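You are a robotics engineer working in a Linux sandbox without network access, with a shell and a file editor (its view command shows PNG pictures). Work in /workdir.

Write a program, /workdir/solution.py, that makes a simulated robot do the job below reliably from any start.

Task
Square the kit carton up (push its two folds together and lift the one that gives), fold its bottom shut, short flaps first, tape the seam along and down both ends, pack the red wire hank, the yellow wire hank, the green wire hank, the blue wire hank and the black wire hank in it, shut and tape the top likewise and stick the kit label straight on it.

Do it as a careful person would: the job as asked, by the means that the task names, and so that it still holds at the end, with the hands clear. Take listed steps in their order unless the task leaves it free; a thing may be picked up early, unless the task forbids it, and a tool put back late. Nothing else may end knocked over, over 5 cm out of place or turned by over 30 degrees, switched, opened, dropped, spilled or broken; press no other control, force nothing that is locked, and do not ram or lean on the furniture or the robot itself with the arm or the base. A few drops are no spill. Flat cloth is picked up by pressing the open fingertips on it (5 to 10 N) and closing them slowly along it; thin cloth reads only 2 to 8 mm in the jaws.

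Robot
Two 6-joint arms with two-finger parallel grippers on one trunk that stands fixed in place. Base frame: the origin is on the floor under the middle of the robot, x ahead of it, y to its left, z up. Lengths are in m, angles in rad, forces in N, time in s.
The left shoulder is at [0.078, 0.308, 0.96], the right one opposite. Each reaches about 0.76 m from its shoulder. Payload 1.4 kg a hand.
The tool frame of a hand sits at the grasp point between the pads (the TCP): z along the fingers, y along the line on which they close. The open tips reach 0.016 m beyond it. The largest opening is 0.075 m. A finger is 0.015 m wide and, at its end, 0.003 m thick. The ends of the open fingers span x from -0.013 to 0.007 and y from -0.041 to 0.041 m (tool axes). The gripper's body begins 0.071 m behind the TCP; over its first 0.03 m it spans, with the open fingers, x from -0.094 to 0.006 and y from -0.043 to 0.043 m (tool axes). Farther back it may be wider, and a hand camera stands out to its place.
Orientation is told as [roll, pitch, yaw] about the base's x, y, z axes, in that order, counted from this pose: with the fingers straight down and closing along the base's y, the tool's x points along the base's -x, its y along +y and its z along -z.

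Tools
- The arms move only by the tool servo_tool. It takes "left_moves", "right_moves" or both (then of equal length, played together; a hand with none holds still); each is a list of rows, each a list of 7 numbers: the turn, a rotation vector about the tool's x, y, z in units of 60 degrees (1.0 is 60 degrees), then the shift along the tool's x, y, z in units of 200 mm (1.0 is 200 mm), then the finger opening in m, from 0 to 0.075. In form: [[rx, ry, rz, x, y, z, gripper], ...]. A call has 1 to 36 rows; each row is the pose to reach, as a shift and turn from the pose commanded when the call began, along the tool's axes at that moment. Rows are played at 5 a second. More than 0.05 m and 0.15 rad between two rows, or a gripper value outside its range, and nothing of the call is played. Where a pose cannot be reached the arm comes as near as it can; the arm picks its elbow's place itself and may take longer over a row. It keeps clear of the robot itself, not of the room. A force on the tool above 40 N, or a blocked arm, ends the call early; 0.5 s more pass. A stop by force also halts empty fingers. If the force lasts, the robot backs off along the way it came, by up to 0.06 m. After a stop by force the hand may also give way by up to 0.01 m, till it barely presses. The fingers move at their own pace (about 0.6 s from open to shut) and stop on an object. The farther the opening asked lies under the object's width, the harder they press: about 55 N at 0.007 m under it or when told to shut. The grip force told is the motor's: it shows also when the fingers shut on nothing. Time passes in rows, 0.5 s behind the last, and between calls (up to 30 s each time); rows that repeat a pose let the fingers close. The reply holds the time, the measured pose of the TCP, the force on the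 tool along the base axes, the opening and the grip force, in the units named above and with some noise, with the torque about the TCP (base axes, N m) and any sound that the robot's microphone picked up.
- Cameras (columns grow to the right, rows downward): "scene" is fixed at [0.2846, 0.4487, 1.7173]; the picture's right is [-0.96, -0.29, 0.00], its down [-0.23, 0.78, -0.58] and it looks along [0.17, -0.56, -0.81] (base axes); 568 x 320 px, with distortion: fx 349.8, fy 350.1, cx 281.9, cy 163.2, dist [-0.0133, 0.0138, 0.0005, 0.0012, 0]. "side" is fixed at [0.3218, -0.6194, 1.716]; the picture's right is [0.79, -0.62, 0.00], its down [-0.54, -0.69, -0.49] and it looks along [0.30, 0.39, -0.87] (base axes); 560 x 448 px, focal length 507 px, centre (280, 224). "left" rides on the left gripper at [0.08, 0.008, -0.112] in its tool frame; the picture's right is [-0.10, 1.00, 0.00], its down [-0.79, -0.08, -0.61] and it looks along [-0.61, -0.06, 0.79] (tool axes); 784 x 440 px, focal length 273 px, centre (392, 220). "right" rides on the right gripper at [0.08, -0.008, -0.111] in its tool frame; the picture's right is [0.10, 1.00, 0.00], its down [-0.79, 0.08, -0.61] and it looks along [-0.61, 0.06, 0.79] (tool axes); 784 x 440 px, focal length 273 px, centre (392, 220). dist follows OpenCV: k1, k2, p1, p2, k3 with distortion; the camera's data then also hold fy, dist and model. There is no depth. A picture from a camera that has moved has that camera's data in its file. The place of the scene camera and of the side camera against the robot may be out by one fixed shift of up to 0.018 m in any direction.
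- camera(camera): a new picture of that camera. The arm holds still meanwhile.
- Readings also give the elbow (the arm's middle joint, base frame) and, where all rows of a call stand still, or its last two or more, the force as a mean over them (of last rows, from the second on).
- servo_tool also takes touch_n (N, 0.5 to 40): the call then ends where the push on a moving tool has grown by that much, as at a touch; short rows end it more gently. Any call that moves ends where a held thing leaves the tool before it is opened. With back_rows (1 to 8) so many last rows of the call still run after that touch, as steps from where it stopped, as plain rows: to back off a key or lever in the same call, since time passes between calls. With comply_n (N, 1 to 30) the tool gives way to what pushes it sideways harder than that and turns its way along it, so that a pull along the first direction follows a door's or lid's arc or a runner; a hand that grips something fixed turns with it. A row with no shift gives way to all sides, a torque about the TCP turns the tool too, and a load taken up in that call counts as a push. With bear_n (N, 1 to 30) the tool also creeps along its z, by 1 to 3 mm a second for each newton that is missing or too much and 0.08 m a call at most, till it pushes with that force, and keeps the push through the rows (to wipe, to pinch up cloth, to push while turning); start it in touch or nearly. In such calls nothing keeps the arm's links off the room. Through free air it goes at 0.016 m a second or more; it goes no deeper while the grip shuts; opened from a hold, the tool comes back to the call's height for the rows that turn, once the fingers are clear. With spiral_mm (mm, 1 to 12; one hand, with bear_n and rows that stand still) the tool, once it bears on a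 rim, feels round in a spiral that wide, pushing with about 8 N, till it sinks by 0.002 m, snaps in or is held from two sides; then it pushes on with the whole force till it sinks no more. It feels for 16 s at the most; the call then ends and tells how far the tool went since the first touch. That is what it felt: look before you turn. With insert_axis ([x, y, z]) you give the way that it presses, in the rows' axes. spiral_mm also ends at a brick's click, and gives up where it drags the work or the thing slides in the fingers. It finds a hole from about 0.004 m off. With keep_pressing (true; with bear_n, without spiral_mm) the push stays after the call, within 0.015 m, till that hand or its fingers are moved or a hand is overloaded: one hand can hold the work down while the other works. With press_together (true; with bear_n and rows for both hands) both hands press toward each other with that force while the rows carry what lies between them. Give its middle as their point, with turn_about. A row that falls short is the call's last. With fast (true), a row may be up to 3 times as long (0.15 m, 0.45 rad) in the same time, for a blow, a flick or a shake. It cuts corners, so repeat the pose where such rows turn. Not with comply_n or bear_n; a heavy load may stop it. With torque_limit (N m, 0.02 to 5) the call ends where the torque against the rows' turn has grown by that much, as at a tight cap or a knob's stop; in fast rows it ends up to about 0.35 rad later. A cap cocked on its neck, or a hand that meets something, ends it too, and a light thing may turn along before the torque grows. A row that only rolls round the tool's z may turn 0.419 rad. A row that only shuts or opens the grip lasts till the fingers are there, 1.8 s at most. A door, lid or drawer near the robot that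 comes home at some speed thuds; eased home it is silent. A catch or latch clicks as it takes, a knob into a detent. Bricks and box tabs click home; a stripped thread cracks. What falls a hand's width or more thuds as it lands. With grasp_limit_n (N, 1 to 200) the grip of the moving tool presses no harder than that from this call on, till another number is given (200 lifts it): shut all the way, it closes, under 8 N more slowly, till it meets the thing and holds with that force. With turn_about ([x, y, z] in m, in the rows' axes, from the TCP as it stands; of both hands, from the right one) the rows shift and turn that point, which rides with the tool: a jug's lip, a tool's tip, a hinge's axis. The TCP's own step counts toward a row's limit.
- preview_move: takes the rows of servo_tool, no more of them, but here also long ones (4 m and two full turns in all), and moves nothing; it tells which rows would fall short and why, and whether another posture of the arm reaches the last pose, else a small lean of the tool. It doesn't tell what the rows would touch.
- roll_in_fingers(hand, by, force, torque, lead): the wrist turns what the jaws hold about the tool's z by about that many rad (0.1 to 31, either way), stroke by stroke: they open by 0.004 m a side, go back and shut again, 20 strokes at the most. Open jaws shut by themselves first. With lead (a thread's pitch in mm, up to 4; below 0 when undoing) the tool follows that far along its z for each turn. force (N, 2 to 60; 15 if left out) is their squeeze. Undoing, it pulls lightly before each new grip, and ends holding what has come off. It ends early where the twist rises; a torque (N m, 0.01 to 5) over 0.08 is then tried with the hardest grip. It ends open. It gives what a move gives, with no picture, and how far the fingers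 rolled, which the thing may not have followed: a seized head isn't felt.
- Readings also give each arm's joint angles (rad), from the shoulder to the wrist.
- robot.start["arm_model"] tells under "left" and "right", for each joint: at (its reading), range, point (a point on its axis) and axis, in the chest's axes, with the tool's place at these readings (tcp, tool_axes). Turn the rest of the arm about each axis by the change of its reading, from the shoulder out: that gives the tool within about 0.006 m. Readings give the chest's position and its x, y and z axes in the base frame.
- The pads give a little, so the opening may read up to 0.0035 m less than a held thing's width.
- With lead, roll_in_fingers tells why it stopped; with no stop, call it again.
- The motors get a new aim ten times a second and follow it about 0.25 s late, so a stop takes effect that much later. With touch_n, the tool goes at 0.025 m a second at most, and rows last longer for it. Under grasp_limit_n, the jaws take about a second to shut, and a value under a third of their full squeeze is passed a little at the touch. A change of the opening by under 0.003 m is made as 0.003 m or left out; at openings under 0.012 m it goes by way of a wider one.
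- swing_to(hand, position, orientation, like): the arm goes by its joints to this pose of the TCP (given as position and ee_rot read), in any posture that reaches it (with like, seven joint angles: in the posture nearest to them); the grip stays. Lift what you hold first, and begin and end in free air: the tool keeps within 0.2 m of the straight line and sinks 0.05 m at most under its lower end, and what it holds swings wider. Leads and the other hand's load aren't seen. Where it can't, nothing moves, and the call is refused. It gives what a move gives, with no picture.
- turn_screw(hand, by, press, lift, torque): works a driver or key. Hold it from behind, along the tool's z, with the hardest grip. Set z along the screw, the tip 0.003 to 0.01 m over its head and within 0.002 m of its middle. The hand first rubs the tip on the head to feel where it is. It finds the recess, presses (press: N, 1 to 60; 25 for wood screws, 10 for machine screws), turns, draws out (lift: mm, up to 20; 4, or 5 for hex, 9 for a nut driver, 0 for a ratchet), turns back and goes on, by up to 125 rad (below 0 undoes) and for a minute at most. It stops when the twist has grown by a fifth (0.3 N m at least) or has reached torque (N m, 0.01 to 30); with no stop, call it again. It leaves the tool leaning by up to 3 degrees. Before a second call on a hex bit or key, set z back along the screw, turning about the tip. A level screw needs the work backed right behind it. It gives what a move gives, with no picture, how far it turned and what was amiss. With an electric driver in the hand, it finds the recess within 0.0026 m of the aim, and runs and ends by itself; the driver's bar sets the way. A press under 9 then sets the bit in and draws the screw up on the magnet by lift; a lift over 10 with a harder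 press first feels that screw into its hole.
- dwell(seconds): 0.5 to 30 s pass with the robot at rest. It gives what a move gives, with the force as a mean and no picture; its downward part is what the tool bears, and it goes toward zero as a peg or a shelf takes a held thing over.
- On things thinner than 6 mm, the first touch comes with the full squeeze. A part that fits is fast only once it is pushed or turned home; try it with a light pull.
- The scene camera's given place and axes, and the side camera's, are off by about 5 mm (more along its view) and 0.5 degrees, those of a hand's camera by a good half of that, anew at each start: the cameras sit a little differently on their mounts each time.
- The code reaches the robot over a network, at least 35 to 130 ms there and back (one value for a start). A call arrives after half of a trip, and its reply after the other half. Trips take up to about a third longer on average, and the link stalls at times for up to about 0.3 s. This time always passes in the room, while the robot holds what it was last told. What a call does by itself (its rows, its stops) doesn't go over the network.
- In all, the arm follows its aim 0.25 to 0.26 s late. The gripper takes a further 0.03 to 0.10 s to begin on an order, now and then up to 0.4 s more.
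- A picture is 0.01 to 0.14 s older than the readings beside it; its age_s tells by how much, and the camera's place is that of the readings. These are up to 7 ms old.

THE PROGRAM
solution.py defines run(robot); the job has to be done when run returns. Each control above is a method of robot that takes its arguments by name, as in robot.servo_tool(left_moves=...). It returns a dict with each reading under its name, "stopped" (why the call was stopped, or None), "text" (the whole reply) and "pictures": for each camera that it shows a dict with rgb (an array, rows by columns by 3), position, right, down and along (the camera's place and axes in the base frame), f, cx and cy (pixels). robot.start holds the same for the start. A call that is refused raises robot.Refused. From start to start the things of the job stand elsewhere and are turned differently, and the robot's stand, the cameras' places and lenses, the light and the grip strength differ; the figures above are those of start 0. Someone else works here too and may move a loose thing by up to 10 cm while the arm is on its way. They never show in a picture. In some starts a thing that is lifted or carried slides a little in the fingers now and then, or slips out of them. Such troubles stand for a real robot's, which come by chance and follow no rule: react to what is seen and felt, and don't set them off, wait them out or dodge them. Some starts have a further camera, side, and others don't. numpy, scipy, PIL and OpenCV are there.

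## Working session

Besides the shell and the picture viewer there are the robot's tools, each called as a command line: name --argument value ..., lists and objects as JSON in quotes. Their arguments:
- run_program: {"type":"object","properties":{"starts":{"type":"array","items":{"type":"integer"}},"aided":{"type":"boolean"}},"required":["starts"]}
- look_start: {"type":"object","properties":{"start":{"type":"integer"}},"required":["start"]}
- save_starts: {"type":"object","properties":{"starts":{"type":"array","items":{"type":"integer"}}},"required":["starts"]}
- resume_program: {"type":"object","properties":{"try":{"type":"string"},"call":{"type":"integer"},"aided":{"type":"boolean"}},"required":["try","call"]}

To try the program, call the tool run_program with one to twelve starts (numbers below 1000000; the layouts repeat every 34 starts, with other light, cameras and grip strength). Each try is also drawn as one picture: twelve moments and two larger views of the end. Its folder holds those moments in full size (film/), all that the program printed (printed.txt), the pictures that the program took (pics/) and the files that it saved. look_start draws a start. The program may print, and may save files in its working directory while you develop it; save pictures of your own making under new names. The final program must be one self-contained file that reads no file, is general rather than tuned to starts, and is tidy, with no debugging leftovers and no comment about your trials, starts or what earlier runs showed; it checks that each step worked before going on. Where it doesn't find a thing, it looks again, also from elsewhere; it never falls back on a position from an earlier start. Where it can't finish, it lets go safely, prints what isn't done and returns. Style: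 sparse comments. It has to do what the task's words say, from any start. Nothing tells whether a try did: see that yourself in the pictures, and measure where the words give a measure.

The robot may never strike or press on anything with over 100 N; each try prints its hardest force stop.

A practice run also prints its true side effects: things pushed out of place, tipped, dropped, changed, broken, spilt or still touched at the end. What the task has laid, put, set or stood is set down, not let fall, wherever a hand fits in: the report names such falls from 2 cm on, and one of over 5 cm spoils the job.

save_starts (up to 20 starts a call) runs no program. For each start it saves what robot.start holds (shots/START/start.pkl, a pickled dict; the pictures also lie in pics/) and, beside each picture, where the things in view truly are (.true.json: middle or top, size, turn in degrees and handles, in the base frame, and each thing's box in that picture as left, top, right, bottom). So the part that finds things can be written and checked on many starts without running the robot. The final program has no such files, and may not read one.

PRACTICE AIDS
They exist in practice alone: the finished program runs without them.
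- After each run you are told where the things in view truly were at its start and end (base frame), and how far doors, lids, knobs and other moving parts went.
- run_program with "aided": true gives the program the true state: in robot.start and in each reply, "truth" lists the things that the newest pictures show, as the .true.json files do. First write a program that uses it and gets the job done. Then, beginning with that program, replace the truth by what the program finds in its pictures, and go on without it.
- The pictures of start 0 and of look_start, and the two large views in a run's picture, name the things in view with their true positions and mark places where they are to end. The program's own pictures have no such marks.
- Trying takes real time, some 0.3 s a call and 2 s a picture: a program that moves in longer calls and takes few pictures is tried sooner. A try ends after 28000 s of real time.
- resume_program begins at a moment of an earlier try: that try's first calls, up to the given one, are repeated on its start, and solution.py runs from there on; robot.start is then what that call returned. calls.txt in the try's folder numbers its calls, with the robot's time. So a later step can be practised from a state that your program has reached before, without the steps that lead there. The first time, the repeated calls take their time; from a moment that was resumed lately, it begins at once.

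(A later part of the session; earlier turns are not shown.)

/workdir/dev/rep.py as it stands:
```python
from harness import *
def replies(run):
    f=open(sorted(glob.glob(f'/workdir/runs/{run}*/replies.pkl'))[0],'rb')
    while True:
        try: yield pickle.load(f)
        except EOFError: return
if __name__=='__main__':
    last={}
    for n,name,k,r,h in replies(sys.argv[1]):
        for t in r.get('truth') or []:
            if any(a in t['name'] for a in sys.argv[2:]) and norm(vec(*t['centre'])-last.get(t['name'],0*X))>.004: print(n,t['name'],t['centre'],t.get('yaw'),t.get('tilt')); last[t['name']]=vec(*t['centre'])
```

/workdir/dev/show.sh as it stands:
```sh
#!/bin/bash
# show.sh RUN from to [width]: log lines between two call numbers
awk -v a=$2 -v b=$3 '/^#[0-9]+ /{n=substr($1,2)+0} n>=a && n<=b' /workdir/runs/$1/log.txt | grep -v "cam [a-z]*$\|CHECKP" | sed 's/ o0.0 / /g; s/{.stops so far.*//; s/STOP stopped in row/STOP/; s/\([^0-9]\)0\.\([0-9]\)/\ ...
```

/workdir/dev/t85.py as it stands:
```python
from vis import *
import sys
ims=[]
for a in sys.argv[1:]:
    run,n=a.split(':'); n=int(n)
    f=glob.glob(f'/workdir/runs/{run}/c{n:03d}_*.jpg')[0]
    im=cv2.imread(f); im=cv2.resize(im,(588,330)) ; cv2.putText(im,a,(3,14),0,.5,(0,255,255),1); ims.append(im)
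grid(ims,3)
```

```bash
cd /workdir/dev; ./show.sh 107_start100 520 560 210; python t85.py 107_start100:564 107_start100:565 107_start100:566 107_start100:570 107_start100:571 107_start100:572 107_start100:573 107_start100:586 107_start100:587
```

```text
#520 fold_pair:558  L[.3 -.031 .897] F[-1 -1 4] e[2 -3 -1][0 0 0] R[.472 -.228 .894] F[0 -1 3] e[-2 -1 -3][0 0 0]
#521 fold_pair:559  L[.297 -.026 .892] F[3 -8 -2] e[-2 2 -5][1 0 0] R[.473 -.228 .894] F[-13 0 -2] e[-1 -1 -3][0 0 0]
#522 fold_pair:559  L[.297 -.026 .896] F[-1 -1 -6] e[-2 2 -1][0 0 0] R[.477 -.228 .9 ] F[-13 0 -0] e[3 -1 2][0 0 0]
#523 fold_pair:562  L[.313 -.046 .867] F[-12 13 3] e[-21 23 -21][7 4 -2] R[.46 -.206 .887] F[13 -9 5] e[23 -21 -1][-2 -6 0]  | RTF=3 C[.451, -.072, .787] yaw-46.0 tilt90
#524 fold_pair:567  R[.48 -.236 .903] F[-15 1 -2] e[6 -9 -5][-3 -2 1]  | RTF=1 C[.469, -.096, .787] yaw-46.0 tilt90
#525 fold_pair:562  L[.334 -.074 .844] F[-8 9 6] e[-15 12 -15][4 3 -2]  | RTF=3 C[.473, -.104, .787] yaw-47.0 tilt90
#526 fold_pair:562  L[.333 -.077 .833] F[-8 12 13] e[-17 10 9][2 3 -2]  | C[.475, -.106, .787] yaw-46.0 tilt90
#527 fold_pair:562  L[.324 -.068 .835] F[-6 10 18] e[-12 3 37][0 3 -2]
#528 fold_pair:567  L[.3 -.029 .907] F[6 -6 2] e[2 -1 -1][0 0 0]  | RTF=-2 C[.465, -.104, .787] yaw-50.0 tilt90
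Carton upright [ .405 -.147] [-50  93  -4  -3  -6   5] 110 [.01 .06]
#533 fold_pair:558  L[.315 -.051 .895] F[-6 7 -1] e[2 -1 -2][0 0 0] R[.482 -.261 .893] F[-15 3 -3] e[-3 -8 -5][-2 1 0]
#534 fold_pair:559  R[.486 -.256 .9 ] F[-16 1 -2] e[1 -3 2][-1 0 0]
#535 fold_pair:559  R[.484 -.253 .896] F[2 -1 3] e[0 0 -2][0 0 0]
#536 fold_pair:562  L[.326 -.068 .863] F[-11 14 3] e[-23 25 -26][7 5 -2] R[.47 -.231 .887] F[14 -10 4] e[21 -20 -2][-2 -6 0]  | RTF=3 C[.465, -.097, .787] yaw-48.0 tilt90
#537 fold_pair:562  L[.325 -.068 .833] F[-16 18 13] e[-38 41 -26][11 7 -3] R[.476 -.224 .858] F[9 -9 5] e[41 -30 -1][-4 -11 0]  | C[.464, -.093, .787] yaw-46.0 tilt90
#538 fold_pair:562  L[.317 -.07 .835] F[-15 18 18] e[-47 40 10][9 10 -4] R[.494 -.237 .84 ] F[13 -10 9] e[59 -44 16][-6 -14 -2]  | C[.466, -.099, .787] yaw-44.0 tilt90
#539 fold_pair:562  L[.31 -.062 .839] F[-11 14 22] e[-40 32 41][6 9 -4] R[.501 -.247 .842] F[2 -6 23] e[53 -38 44][-5 -12 -2]
#540 fold_pair:567  L[.315 -.051 .909] F[6 -7 1] e[1 -1 2][0 0 0] R[.486 -.255 .907] F[-16 3 -3] e[2 -2 0][0 0 0]  | LTF=-1 RTF=-1
Carton upright [ .41  -.145] [-46  93  -8  -1  -4   5] 112 [.02 .08]
#545 fold_pair:558  L[.313 -.057 .899] F[-1 4 2] e[0 -2 2][-1 0 0] R[.496 -.243 .895] F[-15 1 -3] e[-1 2 -2][0 0 0]
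#546 fold_pair:562  L[.327 -.072 .866] F[-11 12 4] e[-24 22 -23][7 5 -2] R[.482 -.224 .887] F[14 -8 4] e[24 -19 -1][-2 -7 0]  | LTF=2 RTF=3 C[.465, -.093, .787] yaw-44.0 tilt90
#547 fold_pair:567  R[.503 -.254 .906] F[-11 1 -2] e[6 -9 -1][-2 -2 0]  | C[.483, -.115, .787] yaw-44.0 tilt90
#548 fold_pair:562  L[.349 -.098 .843] F[-9 10 7] e[-17 12 -16][4 3 -2]  | C[.488, -.123, .787] yaw-45.0 tilt90
#549 fold_pair:562  L[.349 -.101 .833] F[-10 12 12] e[-17 9 9][3 3 -2]  | C[.49, -.125, .787] yaw-44.0 tilt90
#550 fold_pair:562  L[.339 -.093 .834] F[-6 9 17] e[-12 3 37][0 2 -2]
#551 fold_pair:567  L[.314 -.055 .908] F[7 -7 1] e[2 -1 1][0 0 0]  | RTF=-1 C[.479, -.127, .787] yaw-49.0 tilt90
Carton upright [ .421 -.17 ] [-48  94  -9  -2  -3   3] 120 [.02 .05]
#556 fold_pair:558  L[.326 -.074 .897] F[-6 7 -1] e[-1 2 0][0 0 0] R[.511 -.28 .894] F[-18 3 -4] e[7 -7 -3][-1 -1 0]
#557 fold_pair:559  R[.5 -.274 .889] F[7 -2 -2] e[-4 0 -9][0 1 0]
#558 fold_pair:559  R[.504 -.272 .901] F[-2 -1 -5] e[0 1 4][0 0 0]
#559 fold_pair:562  L[.34 -.089 .863] F[-13 15 2] e[-24 27 -26][8 5 -2] R[.488 -.25 .886] F[17 -10 5] e[21 -18 -2][-2 -6 0]  | RTF=3 C[.476, -.121, .787] yaw-48.0 tilt90
#560 fold_pair:562  L[.34 -.091 .834] F[-15 18 12] e[-38 42 -25][11 8 -3] R[.492 -.246 .856] F[11 -8 5] e[39 -30 -3][-4 -10 0]  | C[.476, -.119, .787] yaw-47.0 tilt90
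```

View /workdir/out/a.png

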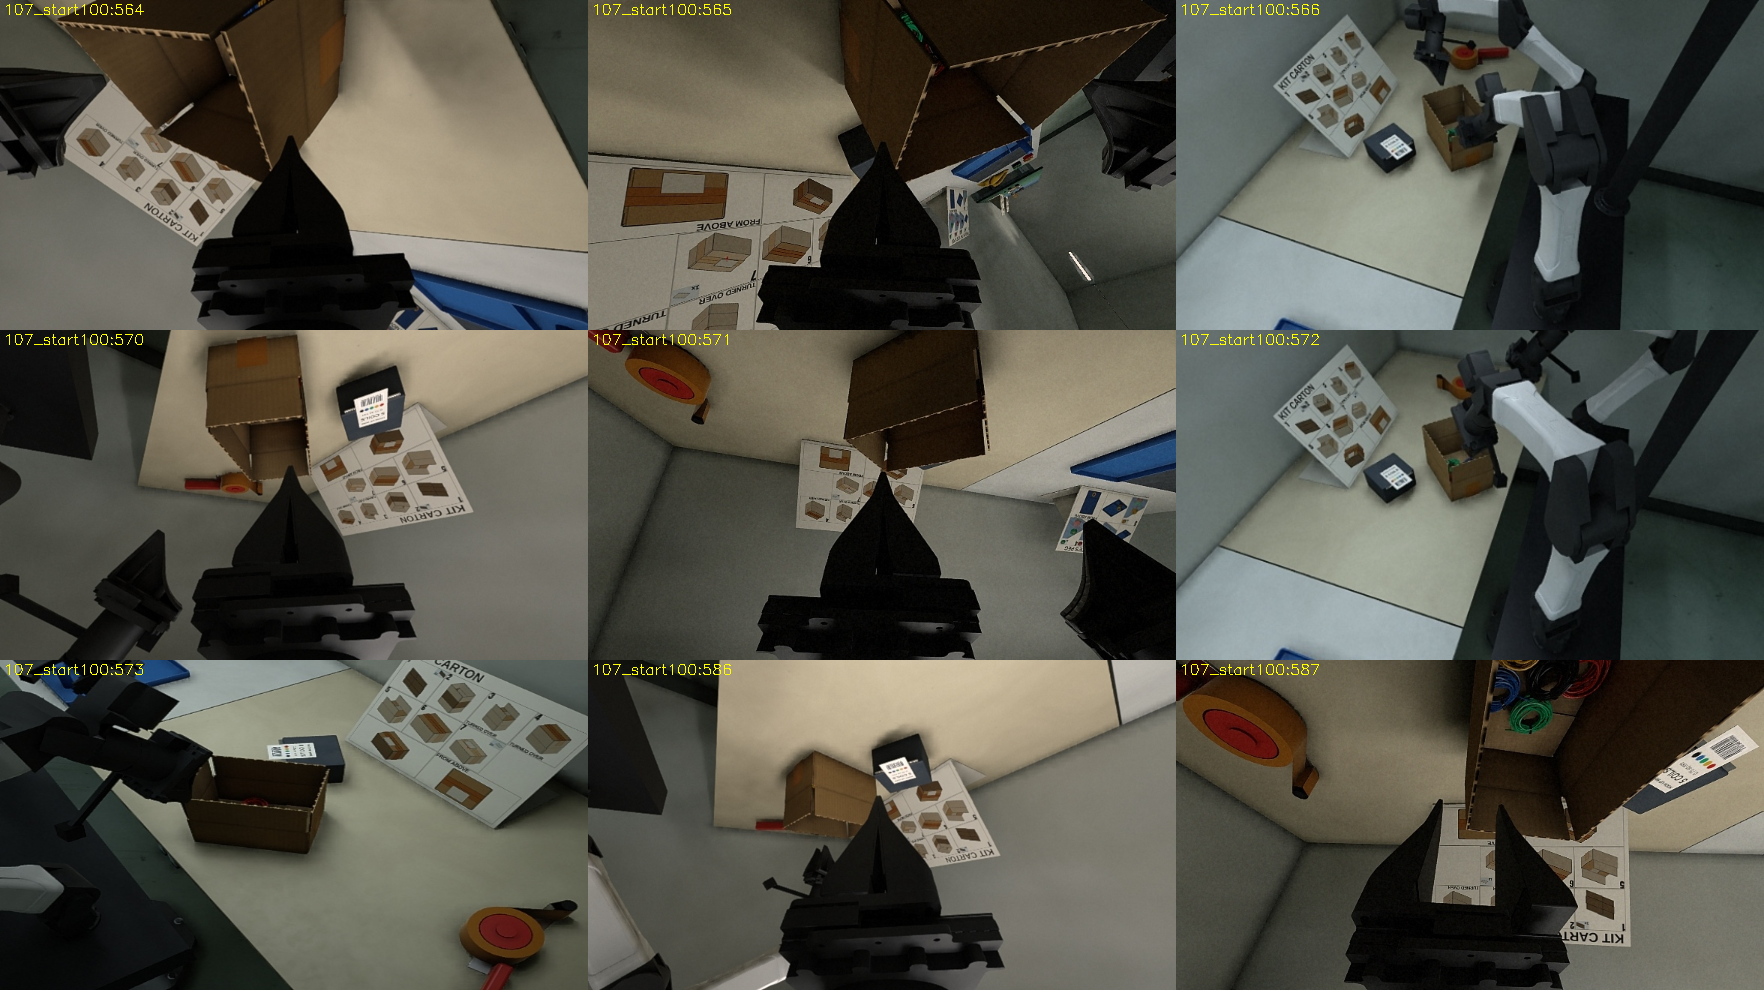

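```bash
cd /workdir/dev; grep -o "^#[0-9]* t[0-9.]* [a-z_]*\|[FKLR]TF=-\?[0-9]*" ../runs/107_start100/log.txt | tr '\n' ' ' | sed 's/#/\n#/g' | grep "TF=" | head -60; grep -n "def \|^class " ../src/see.py
```

```text
#158 t222.4 stand_up KTF=1 
#179 t253.7 fly FTF=1 
#210 t285.1 fold_pair FTF=-2 KTF=4 
#211 t286.7 fold_pair FTF=-4 
#212 t288.3 fold_pair FTF=-6 KTF=7 
#213 t292.2 fold_long FTF=-10 KTF=12 
#215 t295.4 fold_long FTF=-1 KTF=2 
#234 t317.4 shove_box FTF=2 
#255 t335.1 fold_pair KTF=-1 
#257 t338.0 fold_pair KTF=4 
#258 t339.6 fold_pair KTF=9 
#259 t341.1 fold_pair FTF=-7 
#260 t342.7 fold_pair FTF=-11 
#261 t346.3 fold_long FTF=-3 
#263 t349.4 fold_long FTF=-1 RTF=-1 
#268 t353.5 let_go_of_lid KTF=6 
#282 t370.1 shove_box FTF=1 
#308 t396.8 fold_pair KTF=10 
#314 t408.7 fold_long FTF=-1 
#345 t448.4 tape_near_half FTF=1 
#352 t462.9 hold_down FTF=-1 
#366 t495.7 fly KTF=7 
#372 t503.7 ends_taped LTF=1 
#400 t543.1 set_upright RTF=-16 
#401 t546.8 set_upright RTF=-8 
#402 t549.2 set_upright RTF=1 
#403 t550.7 set_upright RTF=-3 
#467 t646.4 put_in KTF=16 
#468 t647.8 put_in KTF=19 
#469 t650.9 put_in KTF=6 
#523 t729.5 fold_pair RTF=3 
#524 t731.0 fold_pair RTF=1 
#525 t732.6 fold_pair RTF=3 
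#528 t738.5 fold_pair RTF=-2 
#536 t744.1 fold_pair RTF=3 
#540 t751.3 fold_pair LTF=-1 RTF=-1 
#546 t755.1 fold_pair LTF=2 RTF=3 
#551 t764.0 fold_pair RTF=-1 
#559 t769.9 fold_pair RTF=3 
#563 t777.4 fold_pair LTF=-1 RTF=-1 
#580 t791.4 carry_box KTF=0 
#584 t798.0 carry_box KTF=5 
#599 t809.7 fold_pair FTF=15 KTF=24 
#600 t811.3 fold_pair FTF=4 KTF=56 
#601 t812.9 fold_pair KTF=85 
#602 t814.5 fold_pair KTF=94 
#603 t817.8 fold_long KTF=59 
#605 t820.9 fold_long KTF=48 
#623 t839.1 carry_box KTF=52 
#624 t840.1 carry_box KTF=50 
#627 t844.0 carry_box KTF=48 
#640 t854.5 carry_box KTF=50 
16:def disc(r):
20:def morph(mask, how, r):
24:def blur(a, sigma):
28:def fit(misses, x, scale, rounds=2):
40:def mount(side):
46:class View:
49:    def __init__(self, name, picture, tint=None, lag=0):
78:    def table_tint(self, pixels):
87:    def place(self, fix):
97:    def depth(self, points):
100:    def project(self, points):
110:    def on_level(self, uv, z):
117:    def inside(self, uv, margin=1):
120:    def sample(self, image, uv):
124:    def shows(self, mask, points):
128:    def plain(self):
134:    def silhouette(self, parts):
141:    def hanks(self, colour, beside=()):
173:    def wire_end(self, colour, p):
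188:def brick(middle, half, axes=np.eye(3)):
192:def block(centre, top, along=X, half=(0, 0), radius=0.0):
197:def clearance(points, blocks):
199:    def distance(d):
211:class Model:
215:    def __init__(self, *state):
218:    def parts(self, state):
222:    def origin(self):
226:    def axes(self):
229:    def along(self, toward=X):
233:    def gap(self, other):
237:    def masks(self, view):
241:    def outline(self, view, reach):
270:    def cover(self, views):
278:        def score(state):
292:    def search(self, views, turns=(0,), step=0.03):
297:        def climb(state, sizes):
311:    def refine(self, views, reaches=(8, 4, 2)):
317:            def misses(x):
325:    def misfit(self, views):
340:def between(corners, marks):
345:def edge_misses(corners, view, marks, found):
349:class Carton(Model):
353:    def __init__(self, rest, middle, angle, walls=90, short=0, long=0, sealed=False, give=(8, 8, 8)):
357:    def shape(self, angles):
375:    def flap(self, side):
380:    def bend(self, side):
385:    def blocks(self):
390:class Gun(Model):
394:    def shape(self, _):
398:    def blocks(self):
403:class Label(Model):
406:    def shape(self, _):
409:    def masks(self, view):
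413:    def feeder(self):
416:    def blocks(self):
421:def votes(views, mask, z):
426:def peak(values):
430:def near(p, radius):
434:def agreed(points, radius):
440:class Eyes:
441:    def __init__(self, rig):
448:    def shoot(self, name):
452:    def view(self, name, picture, lag):
455:    def look(self, *names):
459:    def sight_hanks(self, views, radius):
470:    def adjust(self, views, sightings, models, reach):
481:        def misses(x):
495:    def find_flat(self, views):
499:    def face_flat(self, views, flat):
501:        def slot(offset):
517:    def find_gun(self, views):
521:    def find_label(self, views):
530:    def fixtures(self):
533:    def hank_blocks(self, but=None):
536:    def blocks(self, but):
540:    def map_table(self, views):
555:    def borne_out(self, model, views, most=None):
560:    def see_carton(self, guess, turns=(0,), most=None):
569:    def find_carton(self, shapes):
583:    def see_fixture(self, name, find):
595:    def butt(self):
600:    def see_hank(self, colour, cameras):
609:    def survey(self, shots):
```

```bash
cd /workdir; sed -n 208,420p src/see.py; sed -n 552,630p src/see.py
```

```text
TRUNK = [block(vec(-0.135, 0), 0.86, X, (0.3, 1))] + [block(vec(0.06, 0.3 * side), 1.02, radius=0.056) for side in (1, -1)]


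class Model:
    """Convex parts of one colour. state: x, y, heading, then what else of its shape is fitted."""
    colour, spread, least, most = 'card', (), 25, 0.25

    def __init__(self, *state):
        self.state = vec(*state)

    def parts(self, state):
        return [part @ turn(Z, -state[2]) + at_height(state, TABLE) for part in self.shape(state[3:])]

    @property
    def origin(self):
        return at_height(self.state, TABLE)

    @property
    def axes(self):
        return turn(Z, self.state[2])

    def along(self, toward=X):
        """Its long axis, the way round that points toward that direction."""
        return self.axes[:, 0] * (1 if self.axes[:, 0] @ toward >= 0 else -1)

    def gap(self, other):
        """About how far its parts lie from the other's."""
        return norm(self.origin - other.origin) + 0.12 * abs(wrap(self.state[2] - other.state[2], np.pi))

    def masks(self, view):
        own = view.masks[self.colour]
        return own, ~own & (view.bright > 0.3)

    def outline(self, view, reach):
        """Points on the outline (as pairs of corners and a share), their normals, and that edge in the picture."""
        parts = self.parts(self.state)
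        corners = np.vstack(parts)
        uv, first, hulls, marks = view.project(corners), 0, [], []
        for part in parts:
            a = first + cv2.convexHull(uv[first:first + len(part)].astype('f4'), returnPoints=False).ravel()
            b = np.roll(a, -1)
            first += len(part)
            if view.depth(part).min() > 0.02:
                length = np.hypot(*(uv[b] - uv[a]).T) + 1e-9
                normals = (uv[b] - uv[a])[:, ::-1] * (1, -1) / length[:, None]
                hulls.append((normals, (normals * uv[a]).sum(1)))
                for i, j, n, count in zip(a, b, normals, np.minimum(np.round(length / 7), 14).astype(int)):
                    marks += [(i, j, (k + 0.5) / count, *n) for k in range(count)]
        marks = np.array(marks).reshape(-1, 5)
        uv, normals = view.project(between(corners, marks)), marks[:, 3:]
        seen = view.inside(uv, 3)
        for sides, offsets in hulls:
            seen &= ((uv + 0.3 * normals) @ sides.T > offsets).any(1)
        marks, uv = marks[seen], uv[seen]
        steps = np.arange(-reach - 2, reach + 3.6, 0.5)
        line = uv[:, None] + steps[:, None] * marks[:, None, 3:]
        own, behind = (view.sample(mask, line) & view.inside(line) for mask in self.masks(view))
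        edge = own[:, :-11] & own[:, 2:-9] & own[:, 4:-7] & ~own[:, 5:-6] & behind[:, 9:-2] & behind[:, 11:]
        nearest = np.where(edge, np.abs(steps[4:-7]), 1e3).argmin(1)
        found = line[np.arange(len(line)), nearest + 4] + 0.25 * marks[:, 3:]
        return marks[edge.any(1)], found[edge.any(1)]

    def cover(self, views):
        """A function of the state: its own colour less the background within the outline, in shares of all seen."""
        maps = []
        for view in views:
            own, behind = self.masks(view)
            maps.append(cv2.resize(own.astype('f4') - behind, None, fx=0.5, fy=0.5, interpolation=cv2.INTER_AREA))
        sizes = None

        def score(state):
            nonlocal sizes
            parts, sums = self.parts(state), []
            for view, values in zip(views, maps):
                canvas = np.zeros(values.shape, 'u1')
                for part in parts:
                    uv = np.clip(view.project(part) * 4 - 2, -3e4, 3e4).astype('i4')
                    cv2.fillConvexPoly(canvas, cv2.convexHull(uv), 1, cv2.LINE_8, 3)
                sums.append(cv2.mean(values, canvas)[0] * cv2.countNonZero(canvas))
            if sizes is None:
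                sizes = vec(*[(v.f[0] / max(norm(self.origin - v.at), 0.3)) ** 2 / 4 for v in views])
            return float((sums / sizes).mean())
        return score

    def search(self, views, turns=(0,), step=0.03):
        """Slide and turn the model till it covers most of its colour."""
        score, results = self.cover(views), []
        moves = np.eye(3, len(self.state)) * vec(1, 1, 9)[:, None]

        def climb(state, sizes):
            best = score(state)
            for size in sizes:
                for _ in range(6):
                    value, k = max((score(state + size * m), k) for k, m in enumerate([*moves, *-moves]))
                    if value <= best:
                        break
                    best, state = value, state + size * [*moves, *-moves][k]
            return best, state
        for angle in turns:
            results.append(climb(self.state + angle * moves[2] / 9, (step, step / 2)))
        self.score, self.state = climb(max(results, key=lambda r: r[0])[1], (step / 4, step / 8))
        return self

    def refine(self, views, reaches=(8, 4, 2)):
        """Fit the outline to the pictures' edges."""
        guess, spread = self.state, np.r_[0.03, 0.03, 0.2, self.spread]
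        for reach in reaches:
            edges = [(view, *self.outline(view, reach)) for view in views]

            def misses(x):
                corners = np.vstack(self.parts(guess + x * spread))
                return np.concatenate([edge_misses(corners, *e) for e in edges]) / 2
            x, errors = fit(misses, (self.state - guess) / spread, 0.15 * reach + 0.2)
            self.state = guess + x * spread
        self.support = int((errors < 0.75).sum())
        return self

    def misfit(self, views):
        """The shares of background within the outline and of its own colour just outside."""
        within, around = np.ones(2), np.ones(2)
        for view in views:
            canvas = np.zeros(view.bright.shape, 'u1')
            for part in self.parts(self.state):
                cv2.fillConvexPoly(canvas, cv2.convexHull(np.clip(view.project(part).round(), -3e4, 3e4).astype('i4')), 1)
            own, behind = self.masks(view)
            inner = morph(canvas, cv2.MORPH_ERODE, 2)
            ring = morph(canvas, cv2.MORPH_DILATE, 6) & ~morph(canvas, cv2.MORPH_DILATE, 2)
            within += behind[inner].sum(), own[inner].sum()
            around += own[ring].sum(), behind[ring].sum()
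        return within[0] / within.sum(), around[0] / around.sum()


def between(corners, marks):
    a, b = corners[marks[:, 0].astype(int)], corners[marks[:, 1].astype(int)]
    return a + (b - a) * marks[:, 2:3]


def edge_misses(corners, view, marks, found):
    return ((view.project(between(corners, marks)) - found) * marks[:, 3:]).sum(1)


class Carton(Model):
    """Beyond its pose, the state holds the angle at the folds and those of the short and long flaps that point up."""
    RESTS = {'lying': np.eye(3), 'inverted': turn(X, -np.pi / 2), 'upright': turn(X, np.pi / 2), 'on end': turn(Y, np.pi / 2)}

    def __init__(self, rest, middle, angle, walls=90, short=0, long=0, sealed=False, give=(8, 8, 8)):
        super().__init__(*middle[:2], angle, *rad([walls, short, long, short, long]))
        self.rest, self.sealed, self.spread = rest, sealed, rad([*give, *give[1:]])

    def shape(self, angles):
        walls = X * np.cos(angles[0]) + Z * np.sin(angles[0])
        inward = cross(Y, walls)
        lift = BOARD / 2 * np.cos(angles[0]) ** 2 * Z
        panels = [(-WIDE / 2 * walls - lift, X, Z), (-LONG / 2 * X + lift, walls, inward),
                  (WIDE / 2 * walls + lift, X, -Z), (LONG / 2 * X - lift, walls, -inward)]
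        parts = []
        for k, (middle, along, inward) in enumerate(panels):
            width, hinge = (WIDE, HIGH / 2 - BOARD) if k % 2 else (LONG, HIGH / 2)
            parts.append(brick(middle, (width / 2, hinge, BOARD / 2), np.array([along, Y, inward])))
            for end in (-1, 1):
                angle = angles[(2, 1, 4, 3)[k]] if (end < 0) == (self.rest == 'inverted') else np.pi / 2 * self.sealed
                out = end * Y * np.cos(angle) + inward * np.sin(angle)
                parts.append(brick(middle + end * hinge * Y + FLAP / 2 * out, (width / 2 - 0.002, FLAP / 2, BOARD / 2),
                                   np.array([along, out, cross(along, out)])))
        parts = np.array(parts) @ self.RESTS[self.rest].T
        return parts - parts[..., 2].min() * Z

    def flap(self, side):
        """Where the state holds the flap that points up on that side."""
        x, y = side @ self.axes[:, :2]
        return (6 if x > 0 else 4) if abs(x) > abs(y) else 5 if (y < 0) == (self.rest == 'inverted') else 7

    def bend(self, side):
        """How far that flap is bent in, if it is more than a little."""
        angle = self.state[self.flap(side)]
        return angle * (angle > rad(12))

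    def blocks(self):
        corners = self.shape(self.state[3:]).reshape(-1, 3)
        return [block(self.origin, TABLE + corners[:, 2].max(), self.along(), np.abs(corners[:, :2]).max(0))]


class Gun(Model):
    """The tape gun on its side: the red core of its roll, at the origin, and its red handle."""
    colour, least, most = 'red', 15, 0.35

    def shape(self, _):
        core = np.array([0.037 * az(a) + 0.054 * Z for a in np.arange(20) * np.pi / 10])
        return core, brick(vec(-0.125, -0.025, 0.03), (0.063, 0.01, 0.015))

    def blocks(self):
        return [block(self.origin + self.axes @ middle, TABLE + 0.058, self.along(), half, radius) for middle, half, radius in
                ((0 * X, (0, 0), 0.056), (vec(-0.035, -0.025, 0), (0.155, 0.012), 0), (vec(0.09, -0.045, 0), (0.02, 0.02), 0.012))]


class Label(Model):
    colour, height, least, most = 'white', LABEL_Z, 10, 0.45

    def shape(self, _):
        return [brick((self.height - TABLE) * Z, (0.045, 0.028, 0.0002))]

    def masks(self, view):
        own = morph(view.masks['white'], cv2.MORPH_CLOSE, 2)
        return own, ~own & (view.bright > 0.15)

    def feeder(self):
        return brick(self.origin + 0.038 * self.axes[:, 0] + 0.037 * Z, (0.064, 0.05, 0.04), self.axes.T)

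    def blocks(self):
        return [block(self.origin + 0.038 * self.axes[:, 0], LABEL_Z, self.along(), (0.06, 0.06)),
                block(self.origin, LABEL_Z, self.along(), (0.045, 0.028))]


        back, angle = max((np.percentile(feet @ (1, np.tan(a)), 10), a) for a in rad(np.arange(-20, 21, 4)))
        self.board = [block(vec(back + 0.012, -0.17, 0) + 0.15 * az(angle), TABLE + 0.1, az(angle), (0.15, 0.25))]

    def borne_out(self, model, views, most=None):
        misfit = model.misfit(views)
        print(type(model).__name__, getattr(model, 'rest', ''), model.state[:2].round(3), np.degrees(model.state[2:]).round(), model.support, np.round(misfit, 2))
        return model.support > model.least and max(misfit) < (most or model.most)

    def see_carton(self, guess, turns=(0,), most=None):
        """Fit the carton as it is expected; True if the pictures bear that out."""
        views, self.carton = self.look(), guess
        found = copy(guess).search(views, turns).refine(views)
        if not self.borne_out(found, views, most):
            return False
        self.carton = found
        return True

    def find_carton(self, shapes):
        """Seek it all over the table, in each of these shapes."""
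        views, found = self.look(), []
        for shape in map(copy, shapes):
            z = (TABLE + shape.blocks()[0][1]) / 2
            start = peak(blur(votes(views, 'card', z) - votes(views, 'tape', z), 14) * (clearance(GRID + TABLE * Z, self.board) > 0))
            shape.state = np.r_[start[:2], shape.state[2:]]
            found.append(shape.search(views, rad([0, 45, 90, 135, 180, 225, 270, 315])).refine(views))
        best = min(found, key=lambda shape: sum(shape.misfit(views)))
        if not self.borne_out(best, views):
            return False
        self.carton = best
        return True

    def see_fixture(self, name, find):
        """Fit the gun or the label anew: near where it was, else anywhere."""
        every, found = self.look(), copy(getattr(self, name))
        sight = np.vstack(found.parts(found.state)).mean(0)
        views = [view for view in every if clearance(np.linspace(view.at, sight, 60), self.carton.blocks()).min() > 0] or every
        if not self.borne_out(found.search(views, step=0.015).refine(views), views):
            found = find(every)
            if not self.borne_out(found, views):
                return False
        setattr(self, name, found)
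        return True

    def butt(self):
        """Where the gripped handle's end shows in the right hand's picture: its top row and middle column."""
        rows, columns = np.nonzero(morph(self.look('right')[0].masks['red'], cv2.MORPH_OPEN, 8))
        return vec(np.percentile(rows, 1), np.median(columns)) if len(rows) else np.zeros(2)

    def see_hank(self, colour, cameras):
        for view in self.look(*cameras):
            found = [p for uv, p in view.hanks(colour, self.carton.parts(self.carton.state) + [self.label.feeder()])
                     if self.front < p[0] < 0.8 and p[1] < self.side and clearance(p, self.board) > 0]
            if found:
                self.hanks[colour] = min(found, key=lambda p: norm(p - self.hanks.get(colour, p)))
                return True
        return False

    def survey(self, shots):
        """Calibrate cameras and arms on the things that lie about, and map the table. True if the views agree."""
        self.fix = {name: np.zeros(15 if name in SIDES else 6) for name in [*SIDES, *self.fixed]}
        self.tint, self.hanks = {}, {}
        tints = [(shot[0], self.view(*shot).tint) for shot in shots]
        self.tint = {name: np.median([t for n, t in tints if n == name], 0) for name in self.fix}
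        views = [self.view(*shot) for shot in shots]
        self.adjust(views, self.sight_hanks(views, 0.05), [], 16)
        sightings = self.sight_hanks(views, 0.02)
        self.carton = self.find_flat(views)
        self.adjust(views, sightings, [self.carton], 12)
        self.face_flat(views, self.carton)
        self.adjust(views, sightings, [self.carton], 5)
        self.gun, self.label = self.find_gun(views), self.find_label(views)
        error = self.adjust(views, sightings, [self.carton, self.gun, self.label], 3)
        print('survey', error)
        if error > 1.3 or not all(self.borne_out(copy(m).refine(views, [2]), views, 0.55 * m.most) for m in (self.carton, self.gun, self.label)):
            return False
        for hand in self.rig.hands:
            hand.calibrate(self.fix[hand.side][6:].copy())
        self.map_table(views)
        return True
```

```bash
cd /workdir/runs; for r in 09[0-9]_* 10[0-7]_*; do [ -f $r/log.txt ] || continue; n=$(awk '/^== /{s=$2} /fold_pair:/{ if ($0 ~ /fold_pair:5(6[5-9]|[0-9]7) /) c[s]++ } END{for(k in c) printf "%s=%d ",k,c[k]}' $r/log.txt); [ -n "$n" ] && echo $r $n; done 2>/dev/null | tail -30; cd ../dev; ./show.sh 107_start116 400 520 200 | grep -v "^Carton\|^Label" | tail -60
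```

```text
093_start0 fold_short=1 fold_long=1
093_start17 fold_short=2 fold_long=2
093_start36 fold_short=1 fold_long=1
093_start38 fold_short=1 fold_long=1
093_start39 fold_short=2 fold_long=2
093_start43 fold_short=2 fold_long=2
093_start44 fold_short=1 fold_long=4
093_start55 fold_short=1 fold_long=1
093_start56 fold_short=2 fold_long=2
093_start59 fold_short=1 fold_long=1
093_start66 fold_short=1 fold_long=12
103_start101 fold_short=2 fold_long=2
103_start102 fold_short=2 fold_long=2
103_start103 fold_short=2 fold_long=2
103_start104 fold_short=2 fold_long=2
103_start105 fold_short=2 fold_long=2
103_start106 fold_short=2 fold_long=2
103_start107 fold_short=2 fold_long=2
103_start108 fold_short=2 fold_long=2
103_start91 fold_short=2 fold_long=2
103_start94 fold_short=2 fold_long=2
103_start99 fold_short=2 fold_long=2
107_start100 fold_short=6
#400 fly:116  R[.704 -.707 .948] F[-6 4 2] e[-1 -4 -12][0 0 0]
  ~~~~~~~~~~~~~~~~~^^^^^^^
  File "/workdir/src/job.py", line 924, in pack
    if self.take_hank(colour, SAFE) is R:
       ~~~~~~~~~~~~~~^^^^^^^^^^^^^^
  File "/workdir/src/job.py", line 243, in take_hank
    self.draw_in(hand, colour, height)
    ~~~~~~~~~~~~^^^^^^^^^^^^^^^^^^^^^^
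  File "/workdir/src/job.py", line 226, in draw_in
    self.land({hand: (p + .01 * out, R, 0)})
    ~~~~~~~~~^^^^^^^^^^^^^^^^^^^^^^^^^^^^^^^^
  File "/workdir/src/job.py", line 353, in land
    self.rig.move({h: [tip(p + .02 * Z, R, g)] for h, (p, R, g) in goals.items()})
    ~~~~~~~~~~~~~^^^^^^^^^^^^^^^^^^^^^^^^^^^^^^^^^^^^^^^^^^^^^^^^^^^^^^^^^^^^^^^^^^
  File "/workdir/src/motion.py", line 131, in move
    raise Failed(f'the {h.side} hand cannot reach {poses[h][worst][0].round(3)} {v[worst][0].round(2)}')
kin.Failed: the right hand cannot reach [ .747 -.76   .793] [-.59  1.75  .23 -.15  .27  1.74]
```

```bash
cd /workdir/dev; python sum.py 107_start116 | cut -c1-400; ./show.sh 107_start116 365 402 200 | tail -50; grep -n "black" ../runs/107_start116/log.txt | head -20 | cut -c1-240
```

```text
107_start116: {survey .741} G182 [.   .05] L173 [.09 .01] [1x s626 m0]@18 clear_hanks@74 square_up STOP#119:squeeze_open:398 [5x s154 m3]@132 stand_up [3x s135 m9]@153 fold_short [2x s137 m6]@172 fold_long [4x s115 m18]@208 seal G51 [.   .25] {cover 1.0} [1x s189 m5]@262 tip_over [2x s102 m15]@278 set_upright [2x s146 m12]@294 pack !#382:take_hank:261 {kin.Failed: the right hand cannot reach [ .74

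#365 take_hank:263  L[.353 .095 .803] F[-2 0 -4] o.0452 e[3 0 0][-1 0 0]
#366 fly:116  L[.411 -.098 .997] F[-12 12 -7] o.0452 e[-4 -2 -3][0 0 0]
Carton upright [ .414 -.096] [-47  92  -1  -1  -3   2] 134 [.04 .01]
#371 put_in:901  L[.419 -.122 .948] F[-4 4 1] o.0452 e[5 -3 2][-1 -1 0]
#372 put_in:902  L[.405 -.14 .79 ] F[-11 15 3] o.0452 e[2 3 -1][1 0 1]
#373 put_in:904  L[.406 -.14 .791] F[-1 1 0] o.0572 e[3 3 0][0 0 1]
#374 put_in:905  L[.414 -.12 .952] F[5 -9 -1] o.0572 e[-1 -2 6][-1 -1 -1]
#375 shows_in_box:910  L[.434 -.077 .957] F[15 -11 4] o.075 e[2 2 -3][0 0 0]
in box blue [10, 9, 8, 8, 3]
#377 fly:116  L[.29 .022 .96 ] F[5 -3 1] o.075 e[1 0 0][0 0 0]
#378 take_hank:247  L[.287 .022 .828] F[1 0 5] o.075 e[-2 0 -2][0 0 -1]
hank moved [ .002 -.004  0   ]
end [(array([ .306, -.024]), .76, array([ .348, -.938]), array([.012, 0   ]), -.008)] .048
#380 take_hank:258  L[.29 .017 .79 ] F[2 1 5] o.075 e[0 0 -1][0 0 0]
#381 take_hank:260  L[.29 .017 .761] F[1 0 6] o.075 e[-1 -1 0][0 0 0]
#382 take_hank:261  L[.295 .01 .767] F[2 0 5] e[5 -8 6][-2 -1 0] <thud>
#383 take_hank:267  L[.294 .011 .765] F[1 0 4] o.075 e[3 -6 5][-2 -1 0]
#384 take_hank:268  L[.29 .017 .83 ] F[1 2 -6] o.075 e[-1 -1 0][0 0 0]
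#390 fly:116  L[.317 .268 1.028] F[1 -0 -5] e[1 1 -2][0 0 0] R[.334 -.176 1.002] F[1 -2 4] e[1 0 0][0 0 -1]
#395 fly:116  L[.429 .166 .999] F[-8 3 -5] e[1 2 -3][0 0 1] R[.416 -.27 1 ] F[-8 -1 -4] e[-1 -3 -2][0 0 -1]
#400 fly:116  R[.704 -.707 .948] F[-6 4 2] e[-1 -4 -12][0 0 0]
  ~~~~~~~~~~~~~~~~~^^^^^^^
  File "/workdir/src/job.py", line 924, in pack
    if self.take_hank(colour, SAFE) is R:
       ~~~~~~~~~~~~~~^^^^^^^^^^^^^^
  File "/workdir/src/job.py", line 243, in take_hank
    self.draw_in(hand, colour, height)
    ~~~~~~~~~~~~^^^^^^^^^^^^^^^^^^^^^^
  File "/workdir/src/job.py", line 226, in draw_in
    self.land({hand: (p + .01 * out, R, 0)})
    ~~~~~~~~~^^^^^^^^^^^^^^^^^^^^^^^^^^^^^^^^
  File "/workdir/src/job.py", line 353, in land
    self.rig.move({h: [tip(p + .02 * Z, R, g)] for h, (p, R, g) in goals.items()})
    ~~~~~~~~~~~~~^^^^^^^^^^^^^^^^^^^^^^^^^^^^^^^^^^^^^^^^^^^^^^^^^^^^^^^^^^^^^^^^^^
  File "/workdir/src/motion.py", line 131, in move
    raise Failed(f'the {h.side} hand cannot reach {poses[h][worst][0].round(3)} {v[worst][0].round(2)}')
kin.Failed: the right hand cannot reach [ .747 -.76   .793] [-.59  1.75  .23 -.15  .27  1.74]

78:parked black [0.29  0.02  0.751] [0.29  0.02  0.751]
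```

```bash
cd /workdir/dev; ./show.sh 107_start116 55 76 220 | tail -22; python t85.py 107_start116:379 107_start116:385 107_start116:376 107_start116:386 107_start116:391 107_start116:396 2>&1 | tail -2; ls ../runs/107_start116 | grep jpg | awk -F'[c_]' '$2>374' | tr '\n' ' '; python t91.py 107_start116 | tail -12 | cut -c1-200
```

```text
#56 park:299  L[.291 .023 .831] F[-1 -1 -5] o.0747 e[2 0 0][0 0 0]
parked black [.29  .02  .751] [.29  .02  .751]
#58 fly:116  R[.289 -.442 1.001] F[-7 4 -4] e[-1 0 1][0 0 0]
#59 fly:116  L[.444 -.12 .867] F[-13 14 -3] o.0747 e[6 0 -3][0 -1 0]
#60 take_hank:247  L[.441 -.117 .829] F[10 -11 2] o.0747 e[3 3 -3][0 0 0]
#61 take_hank:248  L[.439 -.12 .829] F[8 -8 -1] o.0747 e[1 0 -2][0 0 0]
hank moved [ .001 -.002  .002]
end [(array([ .479, -.142]), .76, array([ .901, -.435]), array([.012, 0   ]), -.008)] .04
#63 take_hank:258  L[.438 -.121 .784] F[0 2 4] o.0747 e[-1 1 -8][0 0 0]
#64 take_hank:259  L[.437 -.119 .785] F[4 -4 -3] o.0747 e[-2 2 -7][1 1 0]
#65 take_hank:259  L[.437 -.119 .786] F[6 -6 -4] o.0747 e[-2 3 -6][1 1 0]
#66 take_hank:260  L[.436 -.12 .758] F[-1 2 5] o.0746 e[-2 1 -3][0 0 0]
#67 take_hank:261  L[.438 -.122 .758] F[2 -2 5] o.051 e[-1 0 -3][0 0 0]
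#68 take_hank:263  L[.439 -.123 .805] F[-0 1 -4] o.051 e[0 -1 3][0 0 0]
#69 fly:116  L[.286 .174 .868] F[6 -6 -1] o.051 e[-3 1 -2][0 0 0]
#70 park:294  L[.287 .173 .791] F[-1 -1 4] o.051 e[-2 1 0][0 0 0]
#71 park:296  L[.287 .174 .767] F[-0 -2 10] o.051 e[-2 2 4][0 0 0]
#72 park:298  L[.289 .172 .762] F[-0 -2 5] o.0749 e[1 0 -1][0 0 0]
#73 park:299  L[.291 .173 .829] F[-2 -0 -6] o.0749 e[2 0 -2][0 0 0]
parked red [.29  .17  .751] [.289 .17  .751]
== square_up
#75 fly:116  R[.39 -.409 .856] F[8 -4 -1] e[-2 1 -2][0 0 0]
c376_left.jpg c379_left.jpg c385_left.jpg c386_left.jpg c387_right.jpg c388_scene.jpg c389_side.jpg c391_left.jpg c392_right.jpg c393_scene.jpg c394_side.jpg c396_left.jpg c397_right.jpg c398_scene.jpg c399_side.jpg -30 -6 1 [-12.4   4.6  -1.    5.9  45.2  45.2   0.3] [0. 0. 0. 0. 0. 0. 0.]
-6 6 3 [-0.1  1.4 -5.1  5.  47.7 47.7 -0.1] [0.1 0.  2.3 0.2 2.6 2.6 0.2]
18 30 3 [23.8  2.3 -2.9  5.7 47.1 47.1  0.1] [0.3 2.2 4.7 0.9 2.8 2.8 0.4]
40 50 1 [ 44.   13.2  -5.7  11.2   0.   75.  194.6] [0. 0. 0. 0. 0. 0. 0.]
[24.  5. -6.  6. 45. 45.  0.] 107_start116 32 left
[-0.  1. -5.  5. 47. 47. -0.] 107_start116 50 left
[-0.  1. -8.  5. 45. 45.  0.] 107_start116 319 left
[24.  0.  4.  7. 45. 45. -0.] 107_start116 343 left
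[-12.   5.  -1.   6.  45.  45.   0.] 107_start116 364 left
[ 44.  13.  -6.  11.   0.  75. 195.] 107_start116 382 left
```

View /workdir/out/a.png

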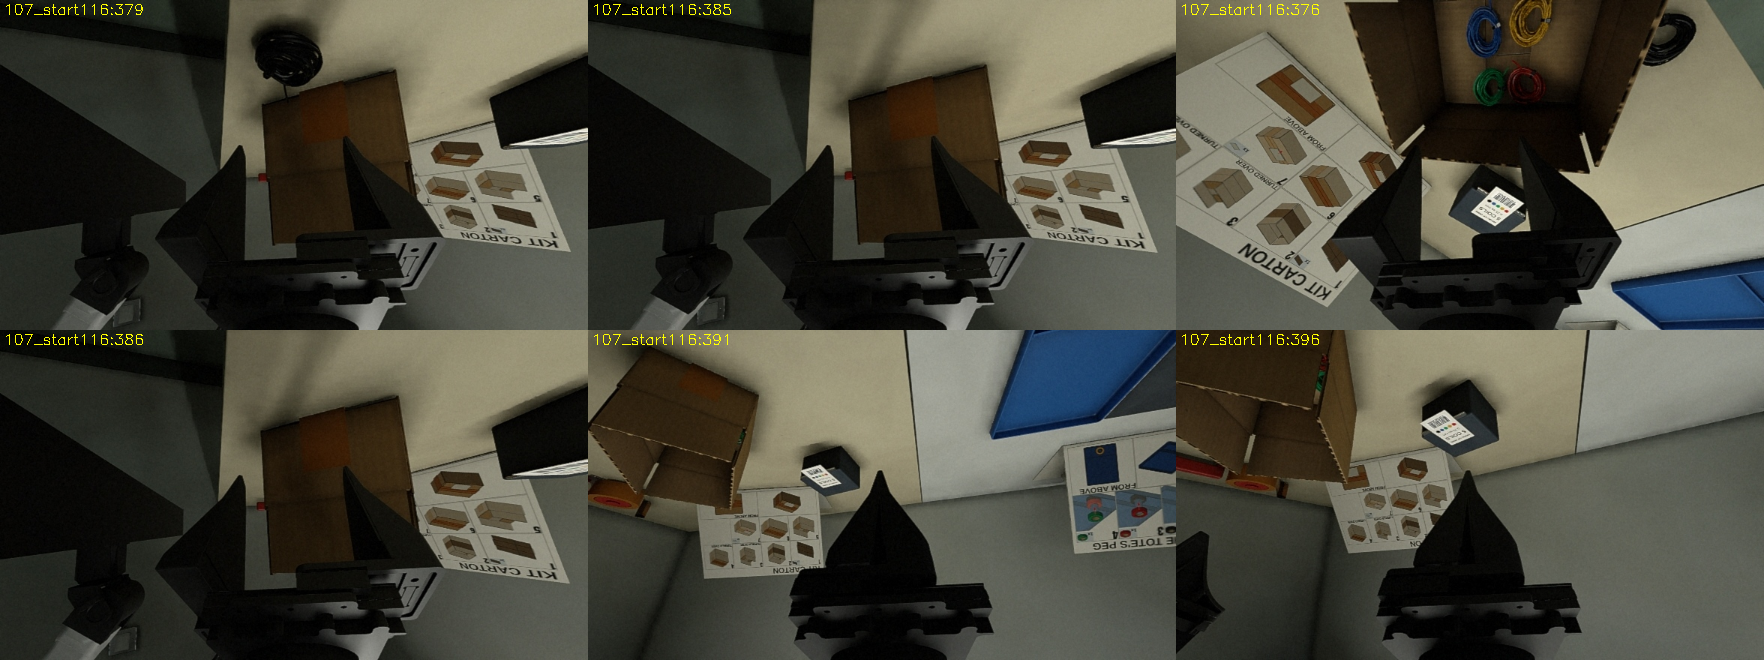

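```bash
cd /workdir/dev; cat t91.py; python t91.py 098_ 100_ 103_ 107_ 2>&1 | grep -v "^\[.* 0\.\] " | tail -40 | cut -c1-200
```

```text
from rep import *
rows=[]
for run in sorted(sum((glob.glob(f'/workdir/runs/{r}*') for r in sys.argv[1:]),[])):
    run=run.split('/')[-1]
    log={int(l.split()[0][1:]):l.split()[2] for l in open(f'/workdir/runs/{run}/log.txt') if l.startswith('#') and len(l.split())>2}
    prev=None; RS=list(replies(run))
    for i,(n,name,k,r,H) in enumerate(RS):
        if log.get(n,'').startswith('take_hank') and name=='servo_tool':
            for s in SIDES:
                if s+'_moves' in k and k[s+'_moves'][-1][6]==0 and RS[i-1][3].get(s+'_opening',0)>.07:
                    h=RS[i-1][4][s]; tp=h['pos']+h['rot']@TIP
                    hk=[vec(*t['centre']) for t in RS[i-1][3].get('truth') or [] if 'hank' in t['name']]
                    if not hk: continue
                    c=min(hk,key=lambda p:norm(p-tp)); tw=unit(-h['rot'][:,0]*LEVEL); lean=np.degrees(np.arcsin(h['rot'][:,2]@tw))
                    c2=min([vec(*t['centre']) for t in r.get('truth') or [] if 'hank' in t['name']],key=lambda p:norm(p-tp))
                    rows.append((lean,(tp-c)@tw*1000,(tp-c)@cross(Z,tw)*1000,(tp[2]-TABLE)*1000,r[s+'_opening']*1000,RS[i+1][3][s+'_opening']*1000,(c2-c)@tw*1000,run,n,s))
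for lo,hi in((-30,-6),(-6,6),(6,18),(18,30),(30,40),(40,50)):
    A=np.array([r[:7] for r in rows if lo<=r[0]<hi])
    if len(A): print(lo,hi,len(A),A.mean(0).round(1),A.std(0).round(1))
for r in rows:
    if r[4]<47 or r[5]<47 or abs(r[6])>4: print(np.round(r[:7]),*r[7:])
[43.  8.  2.  5. 44. 44. -0.] 100_start97 44 left
[24. 10. -5.  3. 47. 47. -0.] 100_start97 61 left
[24.  6. -5.  7. 19. 19.  8.] 100_start97 318 left
[-0.  5. -4.  6. 44. 44.  1.] 100_start97 342 left
[24.  5. -4.  8. 46. 46.  1.] 100_start98 229 left
[36. -4.  1.  9. 39.  0. 11.] 100_start99 310 left
[-0.  2. -5.  4. 46. 46.  1.] 103_start100 44 left
[25.  8. 11.  6. 22. 22. -9.] 103_start101 299 left
[24. 11. -8.  3. 45. 45. -0.] 103_start102 84 left
[-0.  2. -5.  5. 46. 46. -1.] 103_start102 391 left
[ 1. -4.  1.  3. 45. 45. -1.] 103_start102 411 left
[12.  4. -2.  5. 45. 45. -1.] 103_start103 321 left
[10. 11. -8.  6. 46. 46.  1.] 103_start104 308 left
[-0. -4.  4.  5. 46. 46.  1.] 103_start104 326 left
[-0.  4. -6.  4. 46. 46. -1.] 103_start105 49 left
[-0.  0. -1.  5. 46. 46. -1.] 103_start105 282 left
[48. 10.  7.  8. 46. 46.  1.] 103_start105 324 left
[ 1.  6. -0.  8. 47. 47. -4.] 103_start107 298 left
[12.  6. -3.  5. 46. 46.  1.] 103_start107 363 left
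[-0.  1. -7.  3. 45. 45.  1.] 103_start91 53 left
[36.  6. -7.  7. 46. 46. -1.] 103_start91 337 left
[ -0. -13.   9.   4.  46.  46.  -1.] 103_start91 384 left
[24.  7.  4.  8. 38. 75.  5.] 103_start99 315 left
[36. -3.  4.  8. 43. 43.  3.] 103_start99 326 left
[  1.   4. -11.   4.  45.  45.  -0.] 107_start100 27 left
[ 0.  2. -6.  5. 46. 46.  1.] 107_start100 44 left
[ 7. -1. -2.  5. 47. 47. -3.] 107_start111 263 left
[-0. -2.  1.  3. 45. 45. -1.] 107_start112 25 left
[24.  3. -9.  6. 47. 46.  1.] 107_start112 49 left
[ 0.  1.  3.  5. 45. 45. -0.] 107_start112 322 left
[12.  6. -3.  6. 46. 46.  1.] 107_start112 389 left
[-12.   1.  -5.   8.  45.  45.  -1.] 107_start114 278 left
[-0. -1. -7.  3. 45. 45.  1.] 107_start115 28 left
[43.  7. -5.  5. 45. 45.  1.] 107_start115 82 right
[-0.  1. -5.  5. 47. 47. -0.] 107_start116 50 left
[24.  0.  4.  7. 45. 45. -0.] 107_start116 343 left
[ 44.  13.  -6.  11.   0.  75. 195.] 107_start116 382 left
[ 0. -5. -5.  4. 54. 54.  5.] 107_start117 304 left
[28.  6.  2.  7. 46. 46. -0.] 107_start119 327 left
[17. -6.  4.  4. 45. 45. -0.] 107_start119 348 left
```

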